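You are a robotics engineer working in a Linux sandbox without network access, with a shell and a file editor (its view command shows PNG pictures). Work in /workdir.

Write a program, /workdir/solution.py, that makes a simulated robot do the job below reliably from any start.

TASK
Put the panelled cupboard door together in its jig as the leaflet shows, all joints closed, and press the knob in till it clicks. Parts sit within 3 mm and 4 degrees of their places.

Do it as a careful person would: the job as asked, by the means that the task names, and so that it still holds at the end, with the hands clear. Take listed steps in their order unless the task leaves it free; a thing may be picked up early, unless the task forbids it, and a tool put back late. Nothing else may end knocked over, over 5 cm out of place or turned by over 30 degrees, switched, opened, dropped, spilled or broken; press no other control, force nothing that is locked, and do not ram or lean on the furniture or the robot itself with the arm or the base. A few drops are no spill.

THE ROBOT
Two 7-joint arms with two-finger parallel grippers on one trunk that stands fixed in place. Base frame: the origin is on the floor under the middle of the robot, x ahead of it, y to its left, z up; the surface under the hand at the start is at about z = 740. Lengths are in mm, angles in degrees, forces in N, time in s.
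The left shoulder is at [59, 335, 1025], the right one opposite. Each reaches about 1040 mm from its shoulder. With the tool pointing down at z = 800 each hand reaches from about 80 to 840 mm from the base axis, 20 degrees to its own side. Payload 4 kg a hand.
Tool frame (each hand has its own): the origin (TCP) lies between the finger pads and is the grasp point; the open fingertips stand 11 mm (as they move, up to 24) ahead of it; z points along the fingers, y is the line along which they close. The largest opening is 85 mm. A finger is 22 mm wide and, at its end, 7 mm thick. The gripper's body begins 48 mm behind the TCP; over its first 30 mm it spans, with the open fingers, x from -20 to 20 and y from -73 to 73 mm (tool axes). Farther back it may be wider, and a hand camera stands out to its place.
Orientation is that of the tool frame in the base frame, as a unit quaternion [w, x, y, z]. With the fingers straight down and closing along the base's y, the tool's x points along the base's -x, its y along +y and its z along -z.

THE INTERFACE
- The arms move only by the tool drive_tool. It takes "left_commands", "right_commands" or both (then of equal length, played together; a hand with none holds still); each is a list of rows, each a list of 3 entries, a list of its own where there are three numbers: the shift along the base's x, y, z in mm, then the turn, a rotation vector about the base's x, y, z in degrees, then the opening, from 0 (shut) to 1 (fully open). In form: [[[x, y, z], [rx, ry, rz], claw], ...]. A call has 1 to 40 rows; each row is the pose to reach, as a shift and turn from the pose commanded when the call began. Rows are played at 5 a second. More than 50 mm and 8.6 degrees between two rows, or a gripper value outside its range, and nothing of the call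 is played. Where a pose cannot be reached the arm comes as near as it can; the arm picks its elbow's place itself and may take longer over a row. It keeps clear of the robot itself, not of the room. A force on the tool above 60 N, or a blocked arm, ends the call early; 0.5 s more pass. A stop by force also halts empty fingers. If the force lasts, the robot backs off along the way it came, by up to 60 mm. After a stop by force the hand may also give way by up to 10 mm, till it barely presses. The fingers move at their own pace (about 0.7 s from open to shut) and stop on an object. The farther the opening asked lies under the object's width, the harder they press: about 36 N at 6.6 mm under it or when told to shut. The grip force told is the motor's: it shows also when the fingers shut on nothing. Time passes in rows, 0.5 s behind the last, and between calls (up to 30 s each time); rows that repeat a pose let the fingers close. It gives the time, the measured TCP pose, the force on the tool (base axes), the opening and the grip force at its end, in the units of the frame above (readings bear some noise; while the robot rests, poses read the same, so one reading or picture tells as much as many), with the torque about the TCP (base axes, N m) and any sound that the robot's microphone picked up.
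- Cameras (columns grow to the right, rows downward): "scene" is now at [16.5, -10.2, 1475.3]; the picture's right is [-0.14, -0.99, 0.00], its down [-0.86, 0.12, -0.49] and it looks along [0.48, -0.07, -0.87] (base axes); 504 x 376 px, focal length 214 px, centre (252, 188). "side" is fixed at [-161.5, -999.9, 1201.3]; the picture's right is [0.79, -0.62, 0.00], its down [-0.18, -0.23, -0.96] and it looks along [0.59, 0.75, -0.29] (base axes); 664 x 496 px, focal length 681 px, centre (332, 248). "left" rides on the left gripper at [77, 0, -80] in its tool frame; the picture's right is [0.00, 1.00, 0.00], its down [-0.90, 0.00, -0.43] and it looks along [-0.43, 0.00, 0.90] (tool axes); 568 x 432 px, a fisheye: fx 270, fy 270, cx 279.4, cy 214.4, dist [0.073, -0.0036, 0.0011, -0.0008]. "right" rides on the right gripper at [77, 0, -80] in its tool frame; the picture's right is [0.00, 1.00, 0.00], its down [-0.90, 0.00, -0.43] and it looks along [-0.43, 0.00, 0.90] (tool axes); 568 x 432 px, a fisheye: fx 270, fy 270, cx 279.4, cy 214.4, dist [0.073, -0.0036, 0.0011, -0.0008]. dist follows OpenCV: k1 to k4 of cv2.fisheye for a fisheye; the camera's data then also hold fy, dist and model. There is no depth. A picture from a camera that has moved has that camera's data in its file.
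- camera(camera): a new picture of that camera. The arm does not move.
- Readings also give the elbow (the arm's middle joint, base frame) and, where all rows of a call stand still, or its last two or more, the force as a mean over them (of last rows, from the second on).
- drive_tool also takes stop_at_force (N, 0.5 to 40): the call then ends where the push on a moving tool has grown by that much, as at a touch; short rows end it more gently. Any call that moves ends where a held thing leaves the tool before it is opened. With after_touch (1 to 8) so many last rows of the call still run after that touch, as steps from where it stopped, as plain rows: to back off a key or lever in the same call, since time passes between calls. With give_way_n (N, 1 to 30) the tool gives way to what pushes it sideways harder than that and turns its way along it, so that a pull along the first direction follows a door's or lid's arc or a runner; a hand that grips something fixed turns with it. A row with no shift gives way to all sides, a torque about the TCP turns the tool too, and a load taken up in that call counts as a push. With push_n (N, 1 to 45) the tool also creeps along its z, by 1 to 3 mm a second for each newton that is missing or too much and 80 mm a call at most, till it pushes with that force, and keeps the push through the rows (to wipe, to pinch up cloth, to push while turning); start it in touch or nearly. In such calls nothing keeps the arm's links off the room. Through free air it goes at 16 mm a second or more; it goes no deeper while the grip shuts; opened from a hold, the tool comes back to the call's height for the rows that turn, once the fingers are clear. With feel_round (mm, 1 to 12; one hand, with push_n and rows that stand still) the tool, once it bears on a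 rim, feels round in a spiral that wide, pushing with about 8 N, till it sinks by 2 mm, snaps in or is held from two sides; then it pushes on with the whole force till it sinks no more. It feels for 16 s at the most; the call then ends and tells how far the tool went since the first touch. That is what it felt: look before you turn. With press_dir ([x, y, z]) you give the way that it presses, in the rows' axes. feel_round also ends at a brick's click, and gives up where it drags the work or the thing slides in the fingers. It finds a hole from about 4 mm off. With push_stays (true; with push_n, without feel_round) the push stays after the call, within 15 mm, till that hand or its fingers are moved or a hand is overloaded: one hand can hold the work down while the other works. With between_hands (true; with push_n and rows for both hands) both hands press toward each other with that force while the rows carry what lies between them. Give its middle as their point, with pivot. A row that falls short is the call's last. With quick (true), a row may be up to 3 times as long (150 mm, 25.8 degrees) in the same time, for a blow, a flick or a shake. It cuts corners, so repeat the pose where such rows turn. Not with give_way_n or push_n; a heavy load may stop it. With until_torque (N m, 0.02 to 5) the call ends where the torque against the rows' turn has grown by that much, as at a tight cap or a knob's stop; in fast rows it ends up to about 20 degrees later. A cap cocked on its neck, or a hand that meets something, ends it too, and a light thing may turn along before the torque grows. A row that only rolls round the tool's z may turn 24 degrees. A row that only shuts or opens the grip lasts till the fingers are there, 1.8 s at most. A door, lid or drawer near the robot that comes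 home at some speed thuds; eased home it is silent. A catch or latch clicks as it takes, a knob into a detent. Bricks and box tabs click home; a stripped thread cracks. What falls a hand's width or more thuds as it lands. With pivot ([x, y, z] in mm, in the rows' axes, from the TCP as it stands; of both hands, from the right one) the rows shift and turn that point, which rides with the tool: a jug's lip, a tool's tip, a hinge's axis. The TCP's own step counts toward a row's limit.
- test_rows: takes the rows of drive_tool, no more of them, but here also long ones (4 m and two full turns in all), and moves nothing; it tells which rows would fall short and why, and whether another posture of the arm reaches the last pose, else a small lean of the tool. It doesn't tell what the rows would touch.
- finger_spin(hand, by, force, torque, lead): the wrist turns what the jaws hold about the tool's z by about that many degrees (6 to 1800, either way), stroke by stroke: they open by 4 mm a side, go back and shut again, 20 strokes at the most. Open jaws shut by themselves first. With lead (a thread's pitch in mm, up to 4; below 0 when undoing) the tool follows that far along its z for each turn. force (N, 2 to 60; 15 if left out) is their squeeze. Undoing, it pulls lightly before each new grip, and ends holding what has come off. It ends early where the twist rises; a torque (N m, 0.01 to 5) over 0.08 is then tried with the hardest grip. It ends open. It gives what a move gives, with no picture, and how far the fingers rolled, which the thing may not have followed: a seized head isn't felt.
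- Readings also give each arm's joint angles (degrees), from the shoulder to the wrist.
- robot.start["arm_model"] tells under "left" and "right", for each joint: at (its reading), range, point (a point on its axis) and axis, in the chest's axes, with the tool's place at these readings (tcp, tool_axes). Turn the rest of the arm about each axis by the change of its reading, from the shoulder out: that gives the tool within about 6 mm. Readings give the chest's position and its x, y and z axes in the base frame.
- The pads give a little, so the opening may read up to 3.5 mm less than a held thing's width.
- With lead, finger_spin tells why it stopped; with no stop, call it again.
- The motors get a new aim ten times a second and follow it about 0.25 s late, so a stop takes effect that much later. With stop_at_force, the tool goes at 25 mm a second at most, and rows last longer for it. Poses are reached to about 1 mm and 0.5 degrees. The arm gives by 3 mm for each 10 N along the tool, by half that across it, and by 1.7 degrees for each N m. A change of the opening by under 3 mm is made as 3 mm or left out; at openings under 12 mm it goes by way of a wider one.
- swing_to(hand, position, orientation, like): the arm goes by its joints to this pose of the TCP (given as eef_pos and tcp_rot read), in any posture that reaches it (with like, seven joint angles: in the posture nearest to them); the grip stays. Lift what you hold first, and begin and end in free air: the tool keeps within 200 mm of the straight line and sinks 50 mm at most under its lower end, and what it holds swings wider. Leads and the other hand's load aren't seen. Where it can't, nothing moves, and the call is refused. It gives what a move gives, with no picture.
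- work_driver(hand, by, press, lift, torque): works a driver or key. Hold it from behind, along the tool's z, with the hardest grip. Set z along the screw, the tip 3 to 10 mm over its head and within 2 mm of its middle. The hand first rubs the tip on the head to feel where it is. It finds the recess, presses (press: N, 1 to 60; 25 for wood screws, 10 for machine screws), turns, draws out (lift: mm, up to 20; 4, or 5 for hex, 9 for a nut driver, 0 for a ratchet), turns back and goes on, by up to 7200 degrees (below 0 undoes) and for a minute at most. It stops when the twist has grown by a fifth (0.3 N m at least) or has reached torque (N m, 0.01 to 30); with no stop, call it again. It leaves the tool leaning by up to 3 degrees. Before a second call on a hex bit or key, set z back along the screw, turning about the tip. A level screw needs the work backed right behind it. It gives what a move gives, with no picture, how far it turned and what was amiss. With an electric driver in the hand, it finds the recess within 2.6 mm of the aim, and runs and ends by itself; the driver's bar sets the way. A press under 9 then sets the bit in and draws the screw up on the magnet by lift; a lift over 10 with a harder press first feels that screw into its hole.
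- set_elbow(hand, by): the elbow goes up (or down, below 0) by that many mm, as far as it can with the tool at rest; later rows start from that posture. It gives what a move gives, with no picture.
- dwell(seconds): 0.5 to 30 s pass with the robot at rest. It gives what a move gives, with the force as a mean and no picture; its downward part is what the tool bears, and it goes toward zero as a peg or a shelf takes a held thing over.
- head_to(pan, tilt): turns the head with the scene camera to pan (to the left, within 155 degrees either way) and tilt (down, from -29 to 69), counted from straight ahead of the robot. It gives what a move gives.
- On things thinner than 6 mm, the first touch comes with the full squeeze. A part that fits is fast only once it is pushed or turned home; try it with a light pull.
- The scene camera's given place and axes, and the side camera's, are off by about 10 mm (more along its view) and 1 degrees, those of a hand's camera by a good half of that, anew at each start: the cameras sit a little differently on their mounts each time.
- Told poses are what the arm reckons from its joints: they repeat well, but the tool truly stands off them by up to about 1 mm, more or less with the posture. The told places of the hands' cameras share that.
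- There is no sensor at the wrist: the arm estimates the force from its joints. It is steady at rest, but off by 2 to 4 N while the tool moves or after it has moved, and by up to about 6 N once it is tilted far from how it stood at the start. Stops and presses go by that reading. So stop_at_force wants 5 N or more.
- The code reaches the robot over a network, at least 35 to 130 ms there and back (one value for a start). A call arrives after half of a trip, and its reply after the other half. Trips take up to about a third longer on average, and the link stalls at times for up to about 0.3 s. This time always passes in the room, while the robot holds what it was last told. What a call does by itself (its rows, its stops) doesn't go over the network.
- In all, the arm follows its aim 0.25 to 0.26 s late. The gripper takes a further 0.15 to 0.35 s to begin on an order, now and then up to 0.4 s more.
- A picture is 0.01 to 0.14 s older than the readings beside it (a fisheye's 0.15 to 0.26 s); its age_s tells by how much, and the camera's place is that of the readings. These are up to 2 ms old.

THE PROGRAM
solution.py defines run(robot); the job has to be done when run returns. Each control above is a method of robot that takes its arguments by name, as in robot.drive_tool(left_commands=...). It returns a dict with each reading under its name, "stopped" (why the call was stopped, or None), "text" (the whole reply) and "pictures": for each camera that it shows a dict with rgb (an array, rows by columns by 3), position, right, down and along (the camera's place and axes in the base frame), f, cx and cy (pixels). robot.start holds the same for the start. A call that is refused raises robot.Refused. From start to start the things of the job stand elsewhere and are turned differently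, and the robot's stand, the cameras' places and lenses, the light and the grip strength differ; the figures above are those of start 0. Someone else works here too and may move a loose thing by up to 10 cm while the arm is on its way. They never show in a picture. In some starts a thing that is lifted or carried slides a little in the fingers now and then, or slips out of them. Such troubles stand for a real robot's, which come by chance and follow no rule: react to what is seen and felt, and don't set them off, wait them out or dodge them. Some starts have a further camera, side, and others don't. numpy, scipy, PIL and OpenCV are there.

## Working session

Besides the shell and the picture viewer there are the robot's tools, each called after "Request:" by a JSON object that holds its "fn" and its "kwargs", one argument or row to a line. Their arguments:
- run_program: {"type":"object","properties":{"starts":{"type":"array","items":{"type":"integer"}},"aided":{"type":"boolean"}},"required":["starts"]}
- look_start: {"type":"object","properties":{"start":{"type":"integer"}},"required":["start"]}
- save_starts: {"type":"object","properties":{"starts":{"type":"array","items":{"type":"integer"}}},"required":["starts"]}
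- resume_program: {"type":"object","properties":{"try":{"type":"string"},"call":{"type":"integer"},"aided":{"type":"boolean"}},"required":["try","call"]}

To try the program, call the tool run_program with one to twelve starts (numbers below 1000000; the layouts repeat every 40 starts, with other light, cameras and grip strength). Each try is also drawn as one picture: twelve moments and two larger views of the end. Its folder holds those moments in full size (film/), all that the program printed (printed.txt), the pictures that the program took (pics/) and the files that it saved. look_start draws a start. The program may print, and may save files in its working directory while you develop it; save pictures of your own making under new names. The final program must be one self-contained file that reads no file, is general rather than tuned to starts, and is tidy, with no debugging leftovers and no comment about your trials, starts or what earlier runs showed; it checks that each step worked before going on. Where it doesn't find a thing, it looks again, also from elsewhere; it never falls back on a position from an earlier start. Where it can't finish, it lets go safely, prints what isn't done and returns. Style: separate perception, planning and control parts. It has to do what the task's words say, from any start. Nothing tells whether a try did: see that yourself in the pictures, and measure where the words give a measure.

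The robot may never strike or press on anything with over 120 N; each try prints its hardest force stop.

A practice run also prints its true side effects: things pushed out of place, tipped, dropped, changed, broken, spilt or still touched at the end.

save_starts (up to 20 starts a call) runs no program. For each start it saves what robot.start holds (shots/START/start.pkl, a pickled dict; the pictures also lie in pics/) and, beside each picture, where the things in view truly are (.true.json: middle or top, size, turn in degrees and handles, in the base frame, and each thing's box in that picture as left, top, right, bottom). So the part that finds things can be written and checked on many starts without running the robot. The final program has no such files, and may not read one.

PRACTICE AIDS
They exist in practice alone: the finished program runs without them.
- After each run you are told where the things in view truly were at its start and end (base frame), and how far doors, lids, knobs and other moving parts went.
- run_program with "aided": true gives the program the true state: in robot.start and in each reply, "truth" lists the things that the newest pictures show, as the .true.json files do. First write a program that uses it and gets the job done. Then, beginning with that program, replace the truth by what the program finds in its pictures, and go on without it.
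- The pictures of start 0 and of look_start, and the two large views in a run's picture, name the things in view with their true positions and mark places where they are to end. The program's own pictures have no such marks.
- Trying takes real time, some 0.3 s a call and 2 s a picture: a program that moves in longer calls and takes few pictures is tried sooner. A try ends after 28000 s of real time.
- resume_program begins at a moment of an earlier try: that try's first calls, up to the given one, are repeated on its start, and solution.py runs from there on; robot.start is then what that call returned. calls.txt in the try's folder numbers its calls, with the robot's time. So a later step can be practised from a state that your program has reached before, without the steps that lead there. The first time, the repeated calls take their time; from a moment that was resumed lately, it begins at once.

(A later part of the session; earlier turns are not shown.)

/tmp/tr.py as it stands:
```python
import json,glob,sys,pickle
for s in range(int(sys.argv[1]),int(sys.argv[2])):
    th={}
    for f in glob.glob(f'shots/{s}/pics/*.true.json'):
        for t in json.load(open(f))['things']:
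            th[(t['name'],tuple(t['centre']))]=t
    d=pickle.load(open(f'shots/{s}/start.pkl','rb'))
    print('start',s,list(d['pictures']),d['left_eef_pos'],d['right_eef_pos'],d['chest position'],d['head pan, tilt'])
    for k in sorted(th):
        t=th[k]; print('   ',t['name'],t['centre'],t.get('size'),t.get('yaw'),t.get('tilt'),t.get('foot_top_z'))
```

View /tmp/a.png

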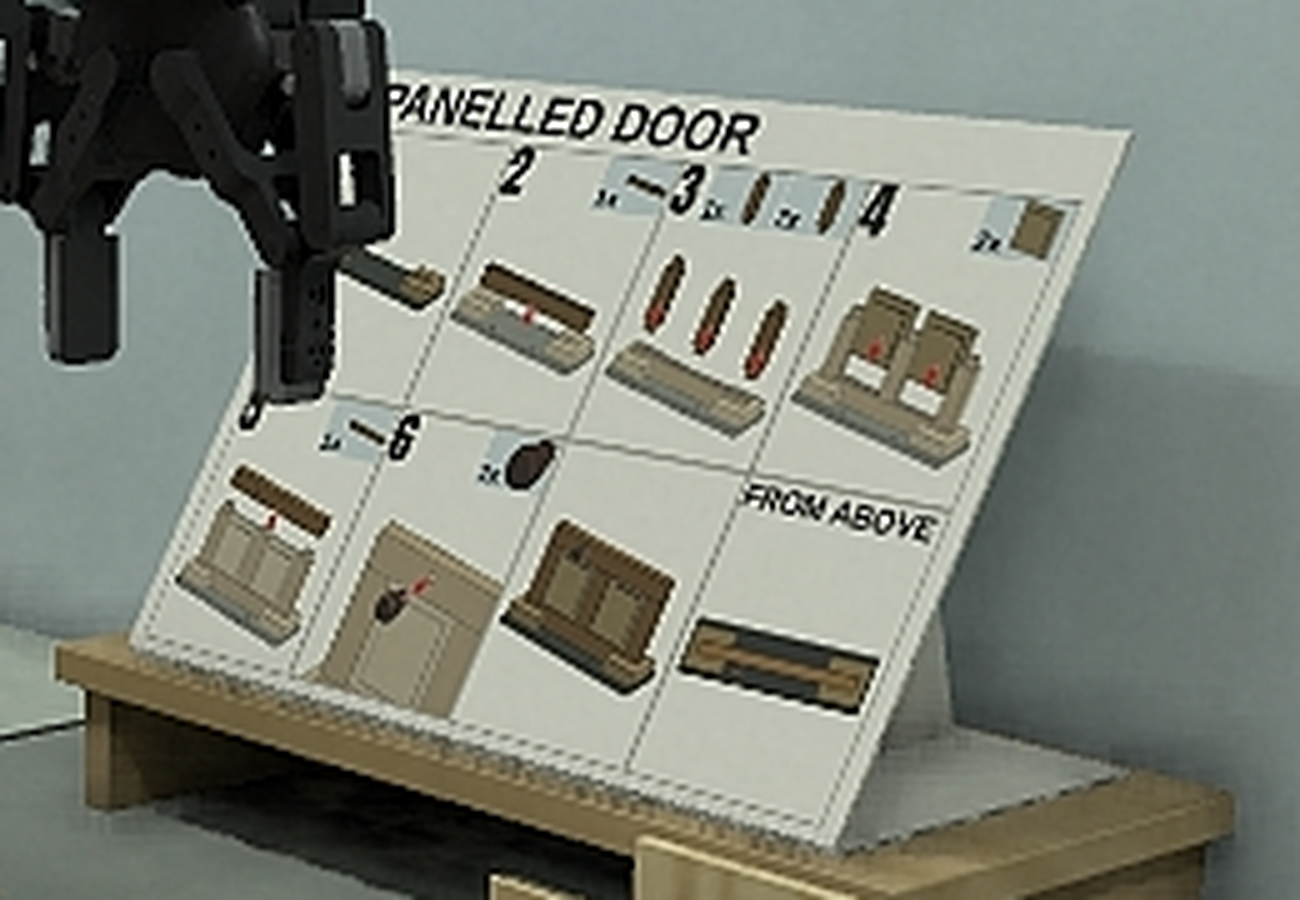

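Request:
{"fn": "save_starts", "kwargs": {
  "starts": [20,21,22,23,24,25,26,27,28,29,30,31,32,33,34,35,36,37,38,39]
}}

```text
shots/20: start.pkl, pics/000_scene.true.json, pics/000_right.true.json, pics/000_left.true.json, pics/000_side.true.json
shots/21: start.pkl, pics/000_scene.true.json, pics/000_right.true.json, pics/000_left.true.json, pics/000_side.true.json
shots/22: start.pkl, pics/000_scene.true.json, pics/000_right.true.json, pics/000_left.true.json, pics/000_side.true.json
shots/23: start.pkl, pics/000_scene.true.json, pics/000_right.true.json, pics/000_left.true.json, pics/000_side.true.json
shots/24: start.pkl, pics/000_scene.true.json, pics/000_right.true.json, pics/000_left.true.json, pics/000_side.true.json
shots/25: start.pkl, pics/000_scene.true.json, pics/000_right.true.json, pics/000_left.true.json, pics/000_side.true.json
shots/26: start.pkl, pics/000_scene.true.json, pics/000_right.true.json, pics/000_left.true.json, pics/000_side.true.json
shots/27: start.pkl, pics/000_scene.true.json, pics/000_right.true.json, pics/000_left.true.json, pics/000_side.true.json
shots/28: start.pkl, pics/000_scene.true.json, pics/000_right.true.json, pics/000_left.true.json, pics/000_side.true.json
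shots/29: start.pkl, pics/000_scene.true.json, pics/000_right.true.json, pics/000_left.true.json, pics/000_side.true.json
shots/30: start.pkl, pics/000_scene.true.json, pics/000_right.true.json, pics/000_left.true.json, pics/000_side.true.json
shots/31: start.pkl, pics/000_scene.true.json, pics/000_right.true.json, pics/000_left.true.json, pics/000_side.true.json
shots/32: start.pkl, pics/000_scene.true.json, pics/000_right.true.json, pics/000_left.true.json, pics/000_side.true.json
shots/33: start.pkl, pics/000_scene.true.json, pics/000_right.true.json, pics/000_left.true.json, pics/000_side.true.json
shots/34: start.pkl, pics/000_scene.true.json, pics/000_right.true.json, pics/000_left.true.json, pics/000_side.true.json
shots/35: start.pkl, pics/000_scene.true.json, pics/000_right.true.json, pics/000_left.true.json, pics/000_side.true.json
shots/36: start.pkl, pics/000_scene.true.json, pics/000_right.true.json, pics/000_left.true.json, pics/000_side.true.json
shots/37: start.pkl, pics/000_scene.true.json, pics/000_right.true.json, pics/000_left.true.json, pics/000_side.true.json
shots/38: start.pkl, pics/000_scene.true.json, pics/000_right.true.json, pics/000_left.true.json, pics/000_side.true.json
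shots/39: start.pkl, pics/000_scene.true.json, pics/000_right.true.json, pics/000_left.true.json, pics/000_side.true.json
```

```bash
cd /workdir; python3 /tmp/tr.py 20 40 | grep -v -e duster -e board | sed -e 's/\.0//g' | cut -c1-130
```

```text
start 20 ['scene', 'right', 'left', 'side'] [446, 111.8, 1087.8] [498, -381.7, 1044.5] [-0.1, -0.1, 1024.9] [-6.9, 54.1]
    drilled oak stile [528, 180, 750] [300, 36, 20] -1 0 [740, 760]
    oak double grooved rail [482, -319, 750] [36, 146, 20] 130 0 [740, 760]
    oak end rail [440, -98, 750] [36, 146, 20] 46 0 [740, 760]
    oak end rail [476, -198, 750] [36, 146, 20] -91 0 [740, 760]
    plain oak stile [559, 293, 750] [300, 36, 20] 13 0 [740, 760]
    raised ash panel [613, -315, 808] [106, 121, 14] -90 90 [748, 869]
    raised ash panel [683, -315, 808] [106, 121, 14] -90 90 [748, 869]
    turned walnut knob [402, 21, 751] [29, 29, 42] 122 76 [730, 773]
start 21 ['scene', 'right', 'left', 'side'] [456.4, 295.2, 1081.2] [510.1, -187.8, 1007.1] [-0.1, -0.3, 1024.8] [5.3, 48.4]
    drilled oak stile [736, 221, 750] [300, 36, 20] -3 0 [740, 760]
    oak double grooved rail [756, 46, 750] [36, 146, 20] 177 0 [740, 760]
    oak end rail [514, -92, 750] [36, 146, 20] -46 0 [740, 760]
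    oak end rail [524, 63, 750] [36, 146, 20] -97 0 [740, 760]
    plain oak stile [516, 397, 750] [300, 36, 20] -21 0 [740, 760]
    raised ash panel [663, -265, 808] [106, 121, 14] -90 90 [748, 869]
    raised ash panel [733, -265, 808] [106, 121, 14] -90 90 [748, 869]
    turned walnut knob [522, 166, 751] [29, 29, 42] 122 76 [727, 775]
start 22 ['scene', 'right', 'left', 'side'] [411.3, 204.9, 1087.8] [513.5, -178, 991.7] [0.2, 0.2, 1024.7] [0.4, 51.6]
    drilled oak stile [585, 271, 750] [300, 36, 20] 2 0 [740, 760]
    oak double grooved rail [516, -105, 750] [36, 146, 20] -75 0 [740, 760]
    oak end rail [530, -264, 750] [36, 146, 20] -99 0 [740, 760]
    oak end rail [586, 24, 750] [36, 146, 20] 13 0 [740, 760]
    plain oak stile [697, 390, 750] [300, 36, 20] 172 0 [740, 760]
    raised ash panel [663, -215, 808] [106, 121, 14] -90 90 [748, 869]
    raised ash panel [733, -215, 808] [106, 121, 14] -90 90 [748, 869]
    turned walnut knob [735, 187, 751] [29, 29, 42] -147 76 [730, 773]
start 23 ['scene', 'right', 'left', 'side'] [526, 137.7, 1002.4] [480.2, -254.2, 1007.4] [-0, -0, 1024.8] [-5.2, 57.1]
    drilled oak stile [568, 182, 750] [300, 36, 20] 4 0 [740, 760]
    leaflet [887, -10, 953] [420, 193, 265] -90 0 [820, 1085]
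    oak double grooved rail [396, -190, 750] [36, 146, 20] -117 0 [740, 760]
    oak end rail [429, -370, 750] [36, 146, 20] -93 0 [740, 760]
    oak end rail [432, -6, 750] [36, 146, 20] 137 0 [740, 760]
    plain oak stile [526, 298, 750] [300, 36, 20] -4 0 [740, 760]
    raised ash panel [563, -315, 808] [106, 121, 14] -90 90 [748, 869]
    raised ash panel [633, -315, 808] [106, 121, 14] -90 90 [748, 869]
    turned walnut knob [330, -86, 751] [29, 29, 42] 134 76 [730, 773]
start 24 ['scene', 'right', 'left', 'side'] [435.7, 146.2, 1053.3] [514.1, -177.1, 993.5] [0, 0.1, 1024.9] [2.7, 55.7]
    drilled oak stile [608, 252, 750] [300, 36, 20] 177 0 [740, 760]
    leaflet [883, 51, 953] [420, 193, 265] -90 0 [820, 1085]
    oak double grooved rail [358, 21, 750] [36, 146, 20] 174 0 [740, 760]
    oak end rail [428, -165, 750] [36, 146, 20] -66 0 [740, 760]
    oak end rail [431, -287, 750] [36, 146, 20] -117 0 [740, 760]
    plain oak stile [500, 339, 750] [300, 36, 20] 4 0 [740, 760]
    raised ash panel [563, -265, 808] [106, 121, 14] -90 90 [748, 869]
    raised ash panel [633, -265, 808] [106, 121, 14] -90 90 [748, 869]
    turned walnut knob [493, 161, 751] [29, 29, 42] 175 76 [730, 773]
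start 25 ['scene', 'right', 'left', 'side'] [540.6, 55.5, 1082.2] [446.2, -310, 1059.3] [-0, -0.2, 1024.9] [-13.2, 49.2]
    drilled oak stile [830, -103, 750] [300, 36, 20] -91 0 [740, 760]
    oak double grooved rail [562, -346, 750] [36, 146, 20] -99 0 [740, 760]
    oak end rail [544, -421, 750] [36, 146, 20] 85 0 [740, 760]
    oak end rail [569, -93, 750] [36, 146, 20] -145 0 [740, 760]
    plain oak stile [671, 195, 750] [300, 36, 20] 14 0 [740, 760]
    raised ash panel [713, -365, 808] [106, 121, 14] -90 90 [748, 869]
    raised ash panel [783, -365, 808] [106, 121, 14] -90 90 [748, 869]
    turned walnut knob [602, -247, 751] [29, 29, 42] -119 76 [730, 773]
start 26 ['scene', 'right', 'left', 'side'] [449.4, 96.7, 1079.1] [469.3, -274.3, 1037] [0.1, 0, 1024.8] [-1.7, 51]
    drilled oak stile [654, 152, 750] [300, 36, 20] 1 0 [740, 760]
    oak double grooved rail [547, -260, 750] [36, 146, 20] 108 0 [740, 760]
    oak end rail [572, -122, 750] [36, 146, 20] -89 0 [740, 760]
    oak end rail [587, -361, 750] [36, 146, 20] -66 0 [740, 760]
    plain oak stile [665, 241, 750] [300, 36, 20] 9 0 [740, 760]
    raised ash panel [713, -365, 808] [106, 121, 14] -90 90 [748, 869]
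    raised ash panel [783, -365, 808] [106, 121, 14] -90 90 [748, 869]
    turned walnut knob [485, -32, 751] [29, 29, 42] 92 76 [730, 773]
start 27 ['scene', 'right', 'left', 'side'] [452.9, 77, 1040.2] [479.5, -354.3, 1033] [-0, -0, 1024.7] [1, 52.3]
    drilled oak stile [564, 128, 750] [300, 36, 20] -177 0 [740, 760]
    oak double grooved rail [522, -198, 750] [36, 146, 20] 122 0 [740, 760]
    oak end rail [505, -342, 750] [36, 146, 20] 43 0 [740, 760]
    oak end rail [825, -362, 750] [36, 146, 20] 175 0 [740, 760]
    plain oak stile [553, 287, 750] [300, 36, 20] -137 0 [740, 760]
    raised ash panel [663, -365, 808] [106, 121, 14] -90 90 [748, 869]
    raised ash panel [733, -365, 808] [106, 121, 14] -90 90 [748, 869]
    turned walnut knob [724, -95, 755] [29, 29, 42] 62 94 [737, 773]
start 28 ['scene', 'right', 'left', 'side'] [430.4, 162.6, 1088.4] [427.2, -170.4, 1072] [-0.1, -0.1, 1024.8] [0.1, 55.4]
    drilled oak stile [595, 240, 750] [300, 36, 20] 9 0 [740, 760]
    oak double grooved rail [752, -108, 750] [36, 146, 20] -20 0 [740, 760]
    oak end rail [379, -17, 750] [36, 146, 20] 135 0 [740, 760]
    oak end rail [395, -236, 750] [36, 146, 20] 94 0 [740, 760]
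    plain oak stile [497, 347, 750] [300, 36, 20] -173 0 [740, 760]
    raised ash panel [563, -265, 808] [106, 121, 14] -90 90 [748, 869]
    raised ash panel [633, -265, 808] [106, 121, 14] -90 90 [748, 869]
    turned walnut knob [640, 51, 751] [29, 29, 42] -13 76 [727, 775]
start 29 ['scene', 'right', 'left', 'side'] [437.1, 142.1, 1068.2] [538.6, -321.5, 1005.4] [-0.2, -0.1, 1024.9] [-3.2, 53.5]
    drilled oak stile [554, 221, 750] [300, 36, 20] 7 0 [740, 760]
    oak double grooved rail [480, -216, 750] [36, 146, 20] -91 0 [740, 760]
    oak end rail [447, -115, 750] [36, 146, 20] -138 0 [740, 760]
    oak end rail [450, -299, 750] [36, 146, 20] 110 0 [740, 760]
    plain oak stile [605, 324, 750] [300, 36, 20] -175 0 [740, 760]
    raised ash panel [613, -265, 808] [106, 121, 14] -90 90 [748, 869]
    raised ash panel [683, -265, 808] [106, 121, 14] -90 90 [748, 869]
    turned walnut knob [692, 84, 751] [29, 29, 42] 54 76 [730, 773]
start 30 ['scene', 'right', 'left', 'side'] [525.9, 134.4, 1010.6] [408.4, -210, 1084.4] [-0, -0, 1024.9] [-6, 59.1]
    drilled oak stile [535, 209, 750] [300, 36, 20] 2 0 [740, 760]
    leaflet [937, -10, 953] [420, 193, 265] -90 0 [820, 1085]
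    oak double grooved rail [471, -247, 750] [36, 146, 20] 166 0 [740, 760]
    oak end rail [474, -40, 750] [36, 146, 20] -154 0 [740, 760]
    oak end rail [477, -372, 750] [36, 146, 20] -95 0 [740, 760]
    plain oak stile [569, 338, 750] [300, 36, 20] 157 0 [740, 760]
    raised ash panel [613, -315, 808] [106, 121, 14] -90 90 [748, 869]
    raised ash panel [683, -315, 808] [106, 121, 14] -90 90 [748, 869]
    turned walnut knob [392, 102, 751] [29, 29, 42] 92 76 [730, 773]
start 31 ['scene', 'right', 'left', 'side'] [522.3, 150.8, 1001.5] [533.4, -365.5, 1010.2] [0.1, 0.1, 1024.7] [0.9, 56.3]
    drilled oak stile [515, 189, 750] [300, 36, 20] -13 0 [740, 760]
    leaflet [887, -10, 953] [420, 193, 265] -90 0 [820, 1085]
    oak double grooved rail [476, -71, 750] [36, 146, 20] 1 0 [740, 760]
    oak end rail [436, -355, 750] [36, 146, 20] 84 0 [740, 760]
    oak end rail [464, -218, 750] [36, 146, 20] -115 0 [740, 760]
    plain oak stile [478, 279, 750] [300, 36, 20] -179 0 [740, 760]
    raised ash panel [563, -315, 808] [106, 121, 14] -90 90 [748, 869]
    raised ash panel [633, -315, 808] [106, 121, 14] -90 90 [748, 869]
    turned walnut knob [726, -74, 751] [29, 29, 42] 3 76 [730, 773]
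start 32 ['scene', 'right', 'left', 'side'] [511.8, 183.3, 991.8] [510.2, -364.4, 998.6] [-0.1, -0.1, 1024.7] [3.7, 55]
    drilled oak stile [754, -94, 750] [300, 36, 20] 93 0 [740, 760]
    leaflet [937, 40, 953] [420, 193, 265] -90 0 [820, 1085]
    oak double grooved rail [474, -270, 750] [36, 146, 20] -10 0 [740, 760]
    oak end rail [428, 47, 750] [36, 146, 20] 100 0 [740, 760]
    oak end rail [468, -150, 750] [36, 146, 20] -85 0 [740, 760]
    plain oak stile [606, 304, 750] [300, 36, 20] 2 0 [740, 760]
    raised ash panel [613, -265, 808] [106, 121, 14] -90 90 [748, 869]
    raised ash panel [683, -265, 808] [106, 121, 14] -90 90 [748, 869]
    turned walnut knob [459, 207, 751] [29, 29, 42] -121 76 [730, 773]
start 33 ['scene', 'right', 'left', 'side'] [486.5, 241.9, 1062.5] [426.6, -172.2, 1071.5] [0.1, -0, 1024.7] [4, 53.1]
    drilled oak stile [695, 111, 750] [300, 36, 20] 99 0 [740, 760]
    leaflet [887, 90, 953] [420, 193, 265] -90 0 [820, 1085]
    oak double grooved rail [734, -157, 750] [36, 146, 20] 4 0 [740, 760]
    oak end rail [390, -184, 750] [36, 146, 20] -91 0 [740, 760]
    oak end rail [464, 177, 750] [36, 146, 20] -14 0 [740, 760]
    plain oak stile [486, 383, 750] [300, 36, 20] -6 0 [740, 760]
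    raised ash panel [563, -215, 808] [106, 121, 14] -90 90 [748, 869]
    raised ash panel [633, -215, 808] [106, 121, 14] -90 90 [748, 869]
    turned walnut knob [474, -124, 751] [29, 29, 42] -125 76 [730, 773]
start 34 ['scene', 'right', 'left', 'side'] [535.5, 327.5, 992.3] [513.5, -178.1, 1044] [0.1, -0.2, 1025] [8.4, 55.1]
    drilled oak stile [543, 288, 750] [300, 36, 20] 3 0 [740, 760]
    leaflet [883, 91, 953] [420, 193, 265] -89 0 [820, 1085]
    oak double grooved rail [419, -22, 750] [36, 146, 20] 150 0 [740, 760]
    oak end rail [441, -206, 750] [36, 146, 20] -20 0 [740, 760]
    oak end rail [727, -14, 750] [36, 146, 20] 20 0 [740, 760]
    plain oak stile [491, 368, 750] [300, 36, 20] -3 0 [740, 760]
    raised ash panel [563, -215, 808] [106, 121, 14] -90 90 [748, 869]
    raised ash panel [633, -215, 808] [106, 121, 14] -90 90 [748, 869]
    turned walnut knob [467, 142, 751] [29, 29, 42] 41 76 [730, 773]
start 35 ['scene', 'right', 'left', 'side'] [539.8, 58.4, 1076.6] [460.4, -289.3, 1052.3] [0.1, 0, 1024.9] [-13.1, 50.1]
    drilled oak stile [605, 117, 750] [300, 36, 20] 1 0 [740, 760]
    oak double grooved rail [482, -184, 750] [36, 146, 20] 67 0 [740, 760]
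    oak end rail [462, -330, 750] [36, 146, 20] 176 0 [740, 760]
    oak end rail [509, -103, 750] [36, 146, 20] -89 0 [740, 760]
    plain oak stile [669, 187, 750] [300, 36, 20] 1 0 [740, 760]
    raised ash panel [663, -415, 808] [106, 121, 14] -90 90 [748, 869]
    raised ash panel [733, -415, 808] [106, 121, 14] -90 90 [748, 869]
    turned walnut knob [540, 65, 751] [29, 29, 42] 117 76 [730, 773]
start 36 ['scene', 'right', 'left', 'side'] [513.5, 177.9, 1041.6] [505.4, -199, 1014.2] [0.2, -0.1, 1024.7] [1.8, 45.1]
    drilled oak stile [706, 281, 750] [300, 36, 20] -10 0 [740, 760]
    oak double grooved rail [554, -151, 750] [36, 146, 20] -92 0 [740, 760]
    oak end rail [481, -42, 750] [36, 146, 20] -37 0 [740, 760]
    oak end rail [502, -264, 750] [36, 146, 20] -80 0 [740, 760]
    plain oak stile [572, 364, 750] [300, 36, 20] 179 0 [740, 760]
    raised ash panel [663, -215, 808] [106, 121, 14] -90 90 [748, 869]
    raised ash panel [733, -215, 808] [106, 121, 14] -90 90 [748, 869]
    turned walnut knob [551, 142, 761] [29, 29, 42] -38 180 [740, 782]
start 37 ['scene', 'right', 'left', 'side'] [440.3, 132.9, 1043.2] [536.2, -378.7, 1001.2] [0, -0, 1024.9] [-11.2, 48.9]
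    drilled oak stile [564, 147, 750] [300, 36, 20] -4 0 [740, 760]
    oak double grooved rail [462, -77, 750] [36, 146, 20] 97 0 [740, 760]
    oak end rail [479, -201, 750] [36, 146, 20] 99 0 [740, 760]
    oak end rail [488, -329, 750] [36, 146, 20] 104 0 [740, 760]
    plain oak stile [611, 285, 750] [300, 36, 20] -25 0 [740, 760]
    raised ash panel [613, -365, 808] [106, 121, 14] -90 90 [748, 869]
    raised ash panel [683, -365, 808] [106, 121, 14] -90 90 [748, 869]
    turned walnut knob [693, 64, 751] [29, 29, 42] -84 76 [730, 773]
start 38 ['scene', 'right', 'left', 'side'] [440.6, 132, 1094.4] [488, -239.4, 1072.2] [0.1, -0.1, 1024.8] [-2.1, 53.5]
    drilled oak stile [607, 213, 750] [300, 36, 20] 5 0 [740, 760]
    oak double grooved rail [504, -243, 750] [36, 146, 20] -100 0 [740, 760]
    oak end rail [466, -107, 750] [36, 146, 20] -17 0 [740, 760]
    oak end rail [477, -363, 750] [36, 146, 20] -103 0 [740, 760]
    plain oak stile [641, 285, 750] [300, 36, 20] -177 0 [740, 760]
    raised ash panel [613, -315, 808] [106, 121, 14] -90 90 [748, 869]
    raised ash panel [683, -315, 808] [106, 121, 14] -90 90 [748, 869]
    turned walnut knob [432, 19, 751] [29, 29, 42] 37 76 [730, 773]
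start 39 ['scene', 'right', 'left', 'side'] [448, 104.5, 1036.4] [516.2, -421.5, 992.6] [0.1, 0.1, 1024.7] [-7.9, 54.4]
    drilled oak stile [578, 187, 750] [300, 36, 20] 1 0 [740, 760]
    oak double grooved rail [450, -311, 750] [36, 146, 20] 35 0 [740, 760]
    oak end rail [389, -198, 750] [36, 146, 20] -85 0 [740, 760]
    oak end rail [408, -90, 750] [36, 146, 20] -105 0 [740, 760]
    plain oak stile [537, 293, 750] [300, 36, 20] 168 0 [740, 760]
    raised ash panel [563, -315, 808] [106, 121, 14] -90 90 [748, 869]
    raised ash panel [633, -315, 808] [106, 121, 14] -90 90 [748, 869]
    turned walnut knob [433, -2, 751] [29, 29, 42] 87 76 [730, 773]
```

```bash
mkdir -p /workdir/dev; cd /workdir; cat > dev/base.py <<'E'
import numpy as np, cv2, pickle
from scipy.spatial.transform import Rotation as Rot
DOWN=np.array([[-1,0,0],[0,1,0],[0,0,-1.]])
def rx(a): return Rot.from_euler('x',a,degrees=True).as_matrix()
def ry(a): return Rot.from_euler('y',a,degrees=True).as_matrix()
def rz(a): return Rot.from_euler('z',a,degrees=True).as_matrix()
def q2R(q): return Rot.from_quat([q[1],q[2],q[3],q[0]]).as_matrix()
def R2q(R):
    q=Rot.from_matrix(R).as_quat(); return [q[3],q[0],q[1],q[2]]
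class Arm:
    def __init__(s,robot,name):
        s.r=robot; s.n=name; s.last=robot.start; s.sync(robot.start); s.claw=1.0
    def sync(s,rep):
        s.p=np.array(rep[s.n+'_eef_pos'],float); s.R=q2R(rep[s.n+'_tcp_rot'])
    def go(s,p=None,R=None,claw=None,step=40,ast=8,hold=0,**kw):
        p=s.p if p is None else np.array(p,float); R=s.R if R is None else R
        if claw is not None: s.claw=claw
        d=p-s.p; rv=Rot.from_matrix(R@s.R.T).as_rotvec(degrees=True)
        n=max(1,int(np.ceil(max(np.linalg.norm(d)/step,np.linalg.norm(rv)/ast))))
        rows=[[list(map(float,d*k/n)),list(map(float,rv*k/n)),s.claw] for k in range(1,n+1)]
        rows+=[rows[-1]]*hold
        rep=s.r.drive_tool(**{s.n+'_commands':rows},**kw)
        s.last=rep
        if rep['stopped']: print('STOP',rep['stopped']); s.sync(rep)
        else: s.p=p; s.R=R
        return rep
    def look_from(s,c,R):
        return s.go(np.array(c,float)-R@np.array([77,0,-80.]),R)
N=[0]
def snap(robot,cam,tag=''):
    rep=robot.camera(camera=cam); N[0]+=1
    pickle.dump(rep,open(f'snap_{N[0]:02d}_{tag}.pkl','wb')); return rep
E
cat dev/base.py > solution.py; cat >> solution.py <<'E'
def run(robot):
    L=Arm(robot,'left'); Rr=Arm(robot,'right')
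    print(robot.start['truth'])
    R=ry(-34.5)@DOWN
    rep=L.look_from([690,0,1080],R); print(rep['text']); print(rep.keys(), rep['pictures'].keys())
    snap(robot,'left','leaf')
    n=np.array([-0.87,0,0.5])
    for y in (130,0):
        for x,z in ((935,990),(880,890)):
            L.look_from(np.array([x,y-10,z])+n*165,R); snap(robot,'left','leaf')
    L.go([500,250,1000],DOWN)
    for y in (-100,-160):
        for x,z in ((935,990),(880,890)):
            Rr.look_from(np.array([x,y,z])+n*165,R); snap(robot,'right','leaf')
    R=ry(25.5)@DOWN
    for c in ([620,-20,1100],[620,-130,920],[620,-20,920],[620,100,920],[450,60,920],[450,-100,920]):
        Rr.look_from(c,R); snap(robot,'right','jig')
    Rr.look_from([500,-100,1100],R)
    Rr.look_from([650,-315,1030],R); snap(robot,'right','rack')
    Rr.look_from([500,-315,1000],DOWN); snap(robot,'right','rack')
E
```

```text
(no output)
```

Request:
{"fn": "run_program", "kwargs": {
  "starts": [0],
  "aided": true
}}

```text
start 0: the program ran to its end; ended at 46 s after 36 calls; force stops 0; side effects: none; picture: runs/004_start0/film.png
truly, at the start (base frame, mm): plain oak stile middle [618.0, 327.0, 750.0], turned -4.0 degrees; drilled oak stile middle [503.0, 204.0, 750.0], turned -16.0 degrees; oak end rail middle [449.0, -24.0, 750.0], turned -102.0 degrees; oak end rail middle [471.0, -351.0, 750.0], turned 112.0 degrees; oak double grooved rail middle [466.0, -152.0, 750.0], turned -149.0 degrees; raised ash panel middle [613.0, -315.0, 808.0], turned -90.0 degrees; raised ash panel middle [683.0, -315.0, 808.0], turned -90.0 degrees; turned walnut knob middle [373.0, -135.0, 751.0], turned -102.0 degrees; yellow duster middle [573.0, -497.0, 765.0], its own corners [[450.0,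 -554.0, 761.0], [402.0, -488.0, 761.0], [698.0, -437.0, 774.0], [745.0, -509.0, 761.0]], 37% lying open; polished walnut board middle [573.0, -497.0, 750.0], turned -90.0 degrees
truly, at the end (base frame, mm): plain oak stile middle [618.0, 327.0, 750.0], turned -4.0 degrees; drilled oak stile middle [503.0, 204.0, 750.0], turned -16.0 degrees; oak end rail middle [449.0, -24.0, 750.0], turned -102.0 degrees; oak end rail middle [471.0, -351.0, 750.0], turned 112.0 degrees; oak double grooved rail middle [466.0, -152.0, 750.0], turned -149.0 degrees; raised ash panel middle [613.0, -315.0, 808.0], turned -90.0 degrees; raised ash panel middle [683.0, -315.0, 808.0], turned -90.0 degrees; turned walnut knob middle [373.0, -135.0, 751.0], turned -102.0 degrees; yellow duster middle [573.0, -497.0, 765.0], its own corners [[450.0, -554.0, 761.0], [402.0, -488.0, 761.0], [698.0, -437.0, 774.0], [745.0, -509.0, 761.0]], 37% lying open; polished walnut board middle [573.0, -497.0, 750.0], turned -90.0 degrees
0, 760.0]}, {'name': 'oak end rail', 'centre': [471.0, -351.0, 750.0], 'size': [36.0, 146.0, 20.0], 'yaw': 112.0, 'tilt': 0, 'foot_top_z': [740.0, 760.0]}, {'name': 'oak double grooved rail', 'centre': [466.0, -152.0, 750.0], 'size': [36.0, 146.0, 20.0], 'yaw': -149.0, 'tilt': 0, 'foot_top_z': [740.0, 760.0]}, {'name': 'raised ash panel', 'centre': [613.0, -315.0, 808.0], 'size': [106.0, 121.0, 14.0], 'yaw': -90.0, 'tilt': 90, 'foot_top_z': [748.0, 869.0]}, {'name': 'raised ash panel', 'centre': [683.0, -315.0, 808.0], 'size': [106.0, 121.0, 14.0], 'yaw': -90.0, 'tilt': 90, 'foot_top_z': [748.0, 869.0]}, {'name': 'turned walnut knob', 'centre': [373.0, -135.0, 751.0], 'size': [29.0, 29.0, 42.0], 'yaw': -102.0, 'tilt': 76, 'foot_top_z': [730.0, 773.0]}, {'name': 'yellow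 duster', 'centre': [573.0, -497.0, 765.0], 'corners': [[433.0, -444.0, 772.0], [414.0, -549.0, 761.0], [712.0, -551.0, 763.0], [735.0, -450.0, 764.0]], 'top_z': 780.0, 'own_corners': [[450.0, -554.0, 761.0], [402.0, -488.0, 761.0], [698.0, -437.0, 774.0], [745.0, -509.0, 761.0]], 'lies_open': 0.37}, {'name': 'polished walnut board', 'centre': [573.0, -497.0, 750.0], 'size': [170.0, 360.0, 20.0], 'yaw': -90.0, 'tilt': 0, 'foot_top_z': [740.0, 760.0]}]
clock: 3.4
left_eef_pos: [798.8, 1.0, 1057.9]
left_tcp_rot: [0.294, -0.002, 0.956, 0.001]
left_contact_force: [1.0, 0.1, -1.0]
left_torque: [-0.25, 0.08, 0.28]
left_finger_gap: 85.1
left_finger_force: 0.0
left_joint angles: [25.1, 56.2, -25.0, 26.5, 41.5, 71.7, 142.0]
left_elbow: [377.8, 188.1, 1261.0]
right_eef_pos: [478.2, -258.5, 1054.0]
right_tcp_rot: [0.0, 0.0, 1.0, 0.0]
right_contact_force: [-0.3, -0.5, -0.6]
right_torque: [0.14, 0.08, 0.15]
right_finger_gap: 85.1
right_finger_force: 0.1
right_joint angles: [-34.3, 33.7, -75.5, 84.4, 32.5, 86.6, 139.5]
right_elbow: [243.1, -466.9, 1378.0]
left joints allow a turn about the tool's z of: [30.0, -330.0]
chest position: [-0.1, 0.2, 1024.9]
chest axes: [[1.0, 0.0, 0.0], [0.0, 1.0, 0.0], [0.0, 0.0, 1.0]]
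head pan, tilt: [-8.0, 60.8]
dict_keys(['stopped', 'text', 'clock', 'left_eef_pos', 'left_tcp_rot', 'left_contact_force', 'left_torque', 'left_finger_gap', 'left_finger_force', 'left_joint angles', 'left_elbow', 'right_eef_pos', 'right_tcp_rot', 'right_contact_force', 'right_torque', 'right_finger_gap', 'right_finger_force', 'right_joint angles', 'right_elbow', "left joints allow a turn about the tool's z of", 'chest position', 'chest axes', 'head pan, tilt', 'truth', 'pictures']) dict_keys([])
```

```bash
cd /workdir; ls runs/004_start0 runs/004_start0/pics; cat runs/004_start0/calls.txt | cut -c1-200 | head -8; cat > dev/mont.py <<'E'
import sys,cv2,numpy as np
# usage: mont.py out cols scale rot files...
out,cols,sc,rot=sys.argv[1],int(sys.argv[2]),float(sys.argv[3]),int(sys.argv[4])
ims=[]
for f in sys.argv[5:]:
    im=cv2.imread(f)
    if rot: im=im[::-1,::-1].copy()
    im=cv2.resize(im,None,fx=sc,fy=sc,interpolation=cv2.INTER_CUBIC if sc>1 else cv2.INTER_AREA)
    cv2.putText(im,f.split('/')[-1],(5,15),0,0.5,(0,255,255),1); ims.append(im)
H=max(i.shape[0] for i in ims);W=max(i.shape[1] for i in ims)
rows=(len(ims)+cols-1)//cols
M=np.zeros((rows*H,cols*W,3),np.uint8)
for k,i in enumerate(ims): M[k//cols*H:k//cols*H+i.shape[0],k%cols*W:k%cols*W+i.shape[1]]=i
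cv2.imwrite(out,M)
E
ls runs/004_start0/pics/*.png | wc -l
```

```text
runs/004_start0:
calls.txt
film
film.png
pics
printed.txt
snap_01_leaf.pkl
snap_02_leaf.pkl
snap_03_leaf.pkl
snap_04_leaf.pkl
snap_05_leaf.pkl
snap_06_leaf.pkl
snap_07_leaf.pkl
snap_08_leaf.pkl
snap_09_leaf.pkl
snap_10_jig.pkl
snap_11_jig.pkl
snap_12_jig.pkl
snap_13_jig.pkl
snap_14_jig.pkl
snap_15_jig.pkl
snap_16_rack.pkl
snap_17_rack.pkl
solution.py

runs/004_start0/pics:
000_left.json
000_left.png
000_right.json
000_right.png
000_scene.json
000_scene.png
000_side.json
000_side.png
002_left.json
002_left.png
005_left.json
005_left.png
007_left.json
007_left.png
009_left.json
009_left.png
012_left.json
012_left.png
016_right.json
016_right.png
018_right.json
018_right.png
020_right.json
020_right.png
023_right.json
023_right.png
025_right.json
025_right.png
027_right.json
027_right.png
030_right.json
030_right.png
032_right.json
032_right.png
035_right.json
035_right.png
037_right.json
037_right.png
041_right.json
041_right.png
043_right.json
043_right.png
1 3.4 s drive_tool
2 3.4 s camera
3 5.9 s drive_tool
4 6.0 s camera
5 8.0 s drive_tool
6 8.1 s camera
7 10.0 s drive_tool
8 10.0 s camera
21
```

```bash
cd /workdir; P=runs/004_start0/pics; python3 dev/mont.py /tmp/a.png 2 1.7 1 $P/005_left.png $P/009_left.png $P/007_left.png $P/012_left.png; python3 dev/mont.py /tmp/b.png 2 1.7 1 $P/016_right.png $P/020_right.png $P/018_right.png $P/023_right.png;  python3 dev/mont.py /tmp/c.png 1 2.5 1 $P/002_left.png
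```

```text
(no output)
```

View /tmp/a.png

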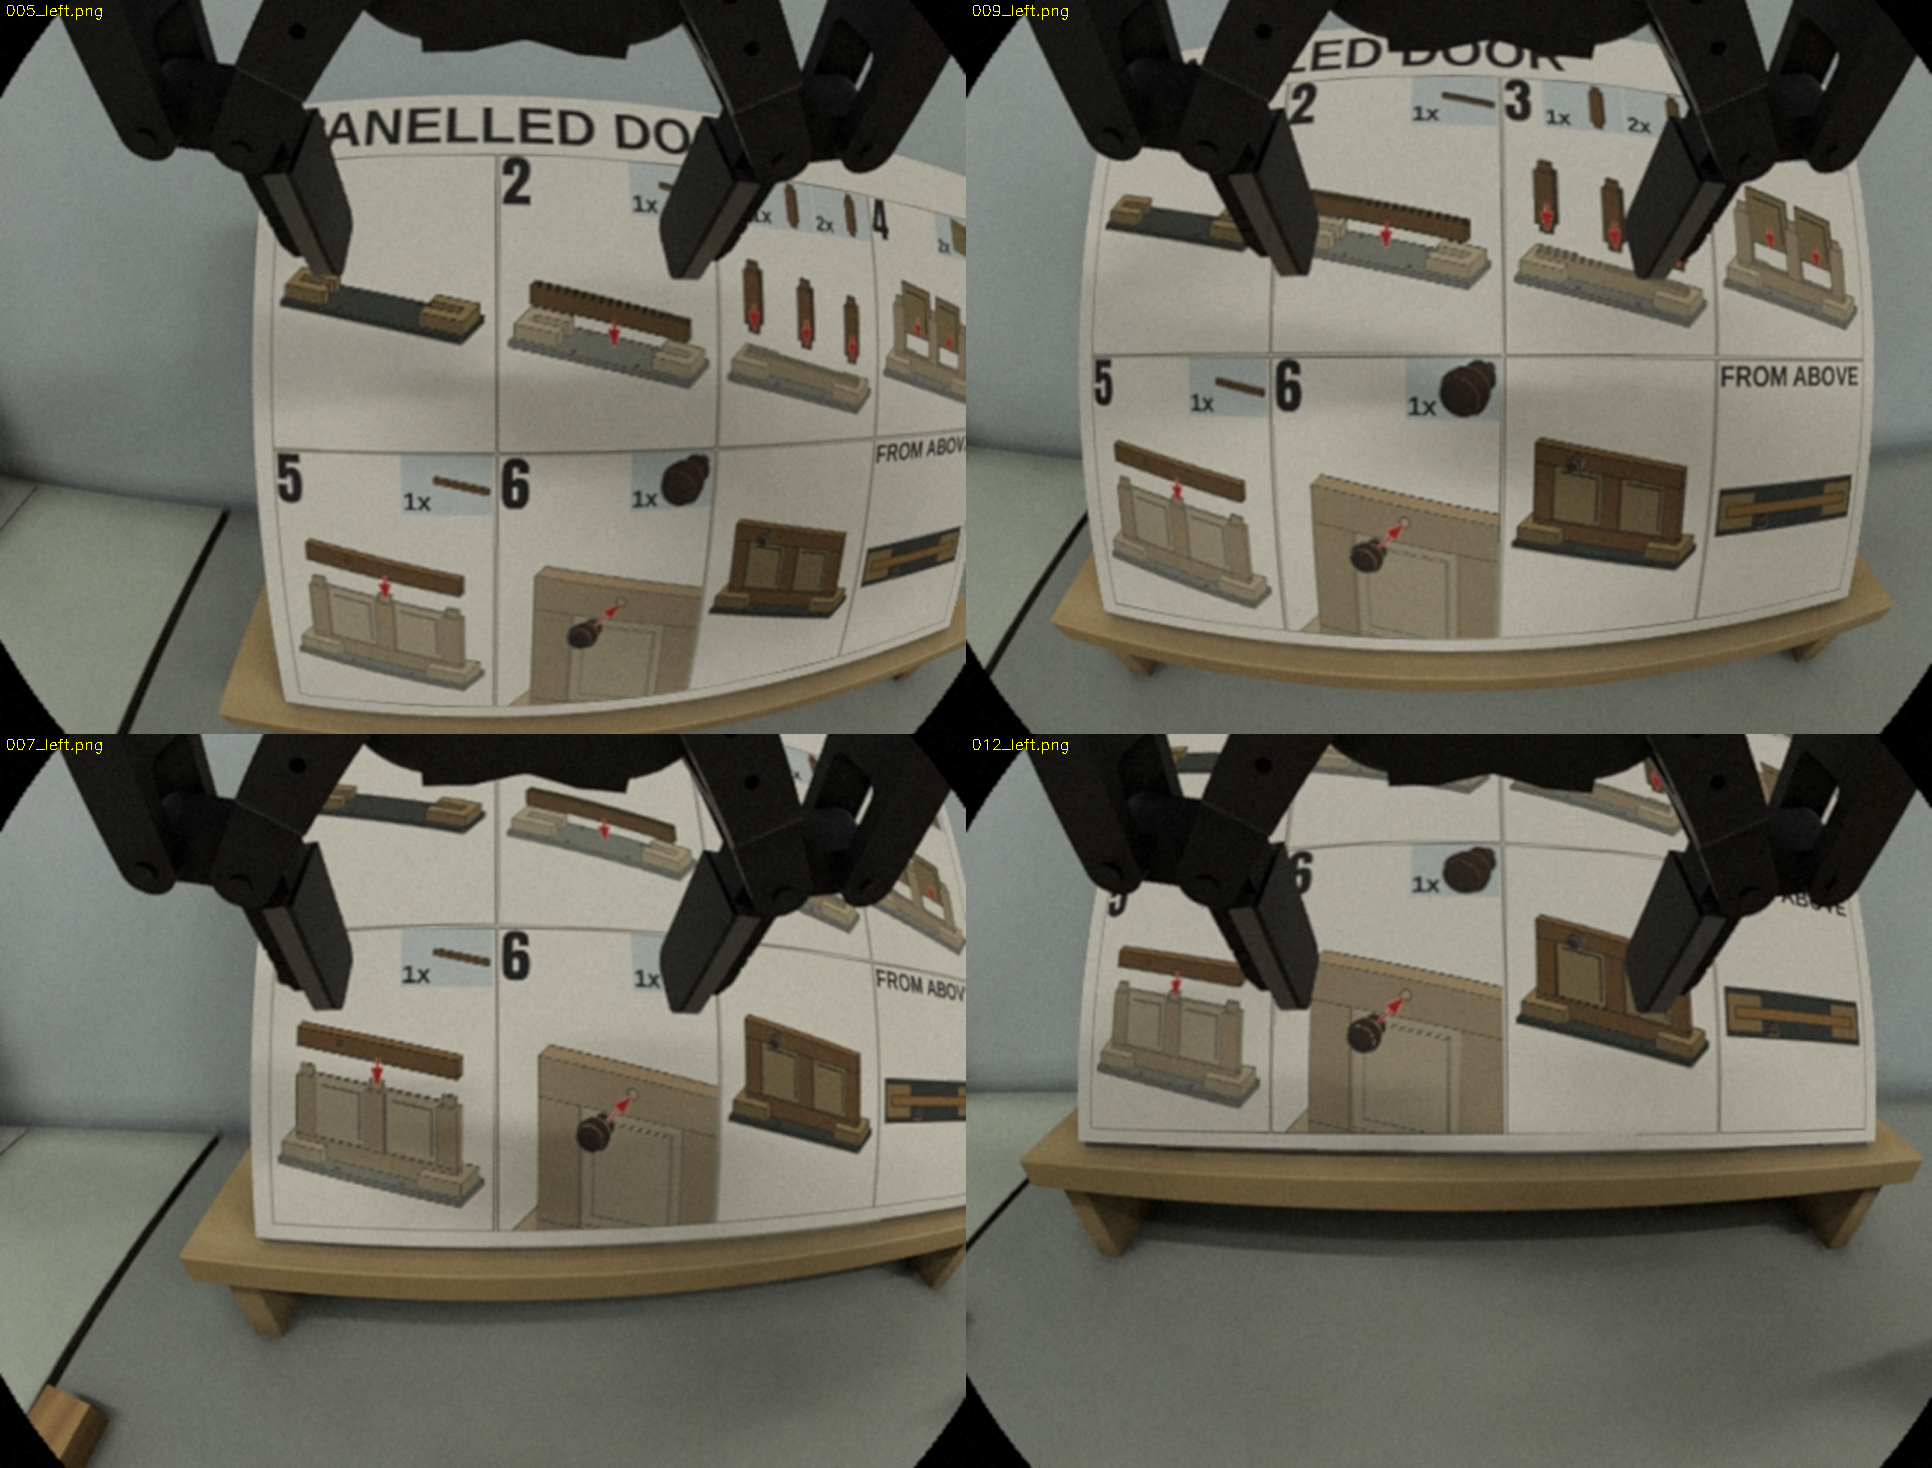

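View /tmp/b.png

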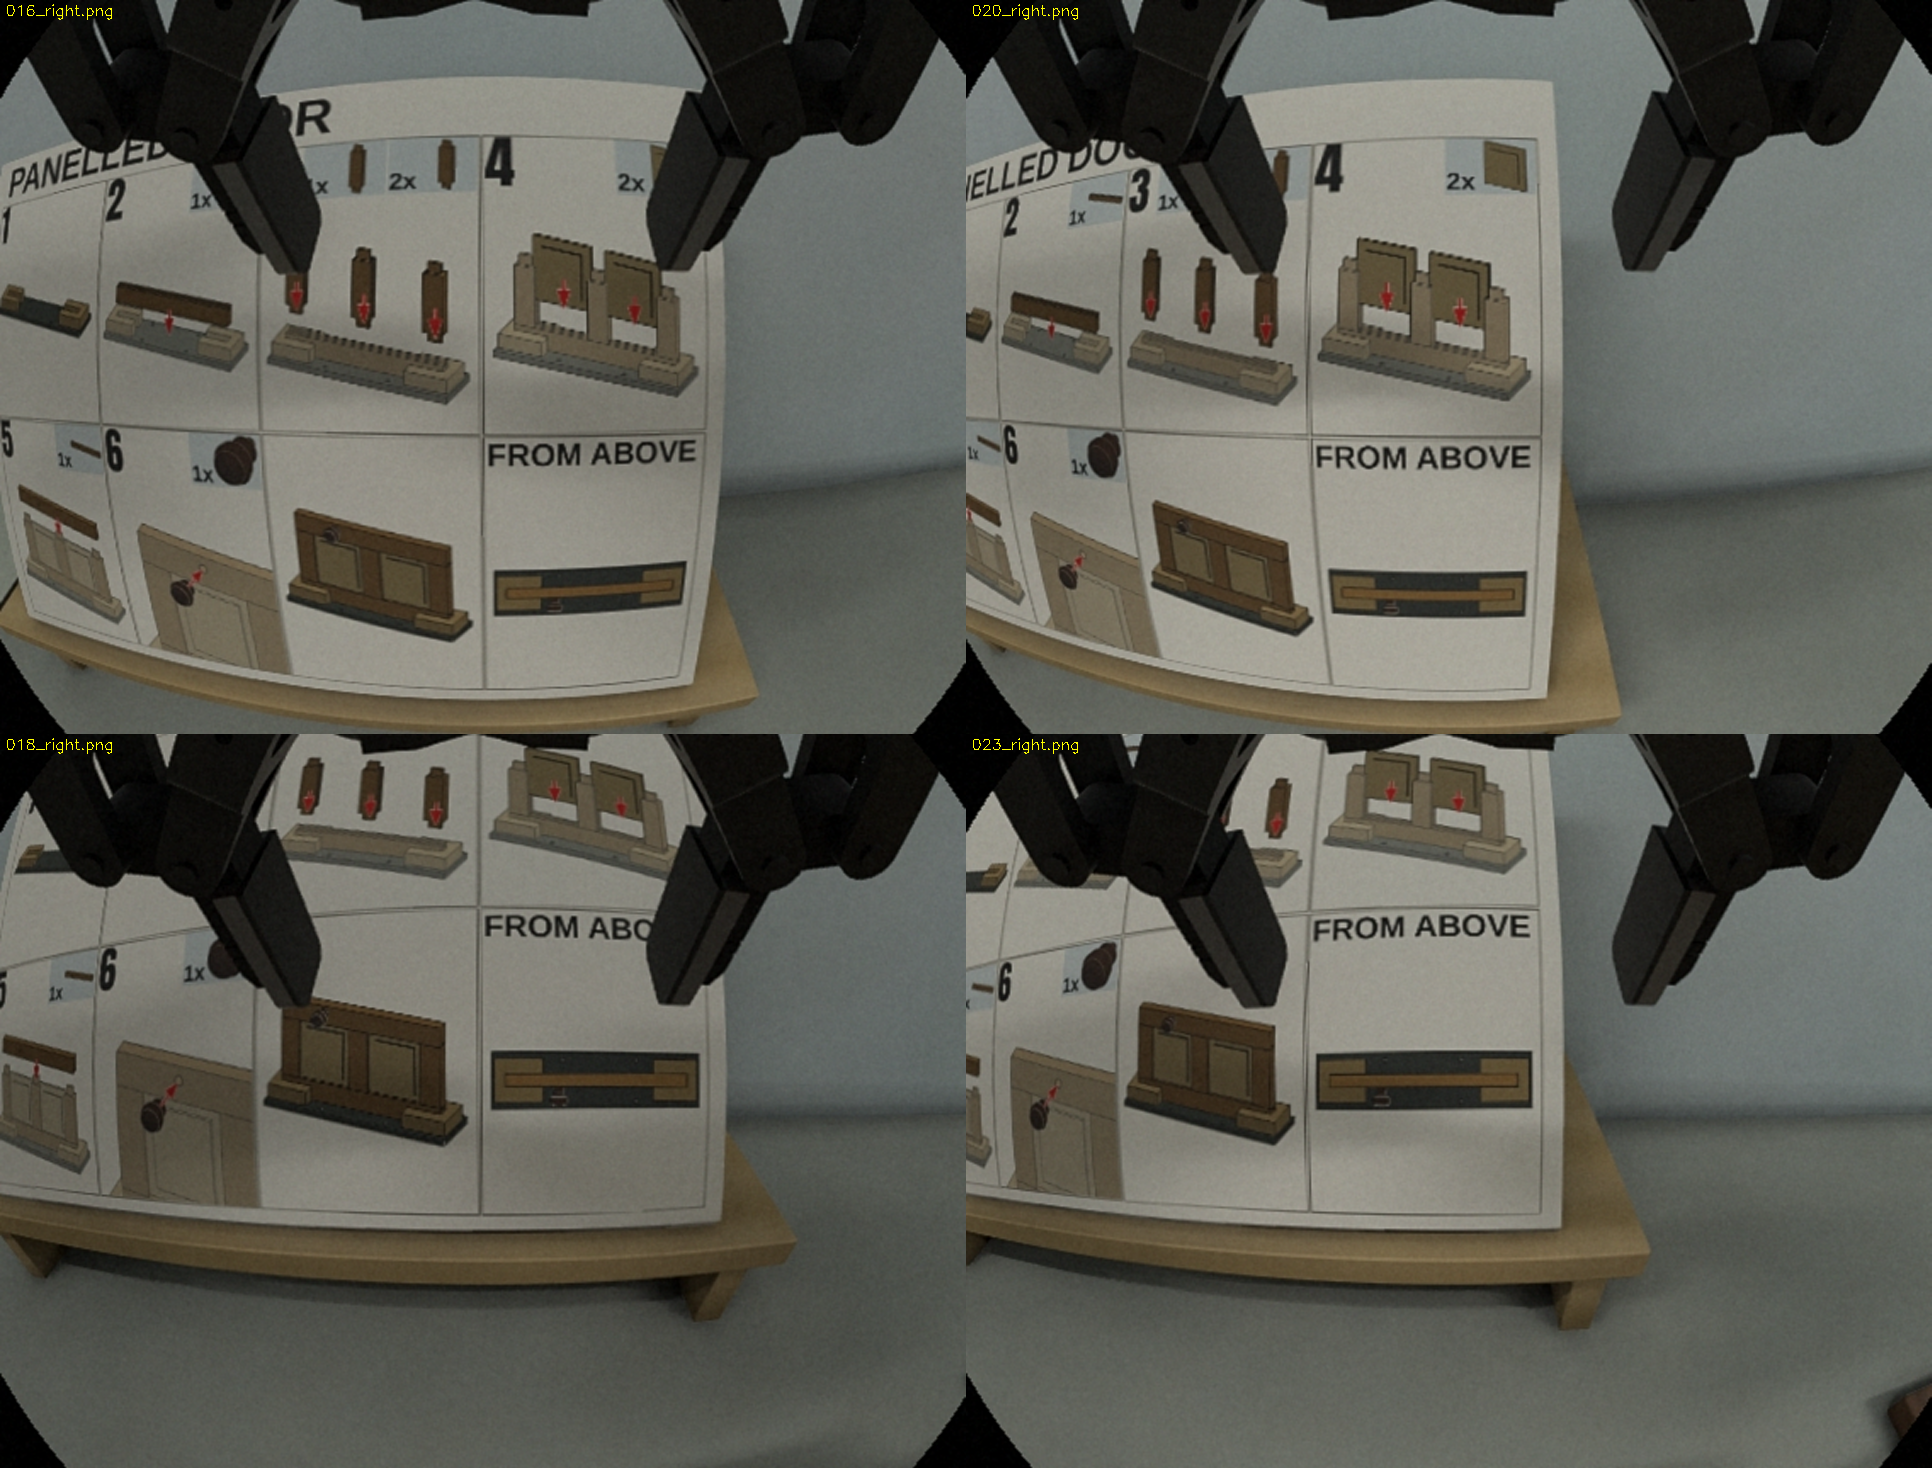

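```bash
cd /workdir; P=runs/004_start0/pics; python3 dev/mont.py /tmp/a.png 2 1.4 1 $P/025_right.png $P/027_right.png $P/030_right.png $P/032_right.png; python3 dev/mont.py /tmp/b.png 2 1.4 1 $P/035_right.png $P/037_right.png $P/041_right.png $P/043_right.png
```

```text
(no output)
```

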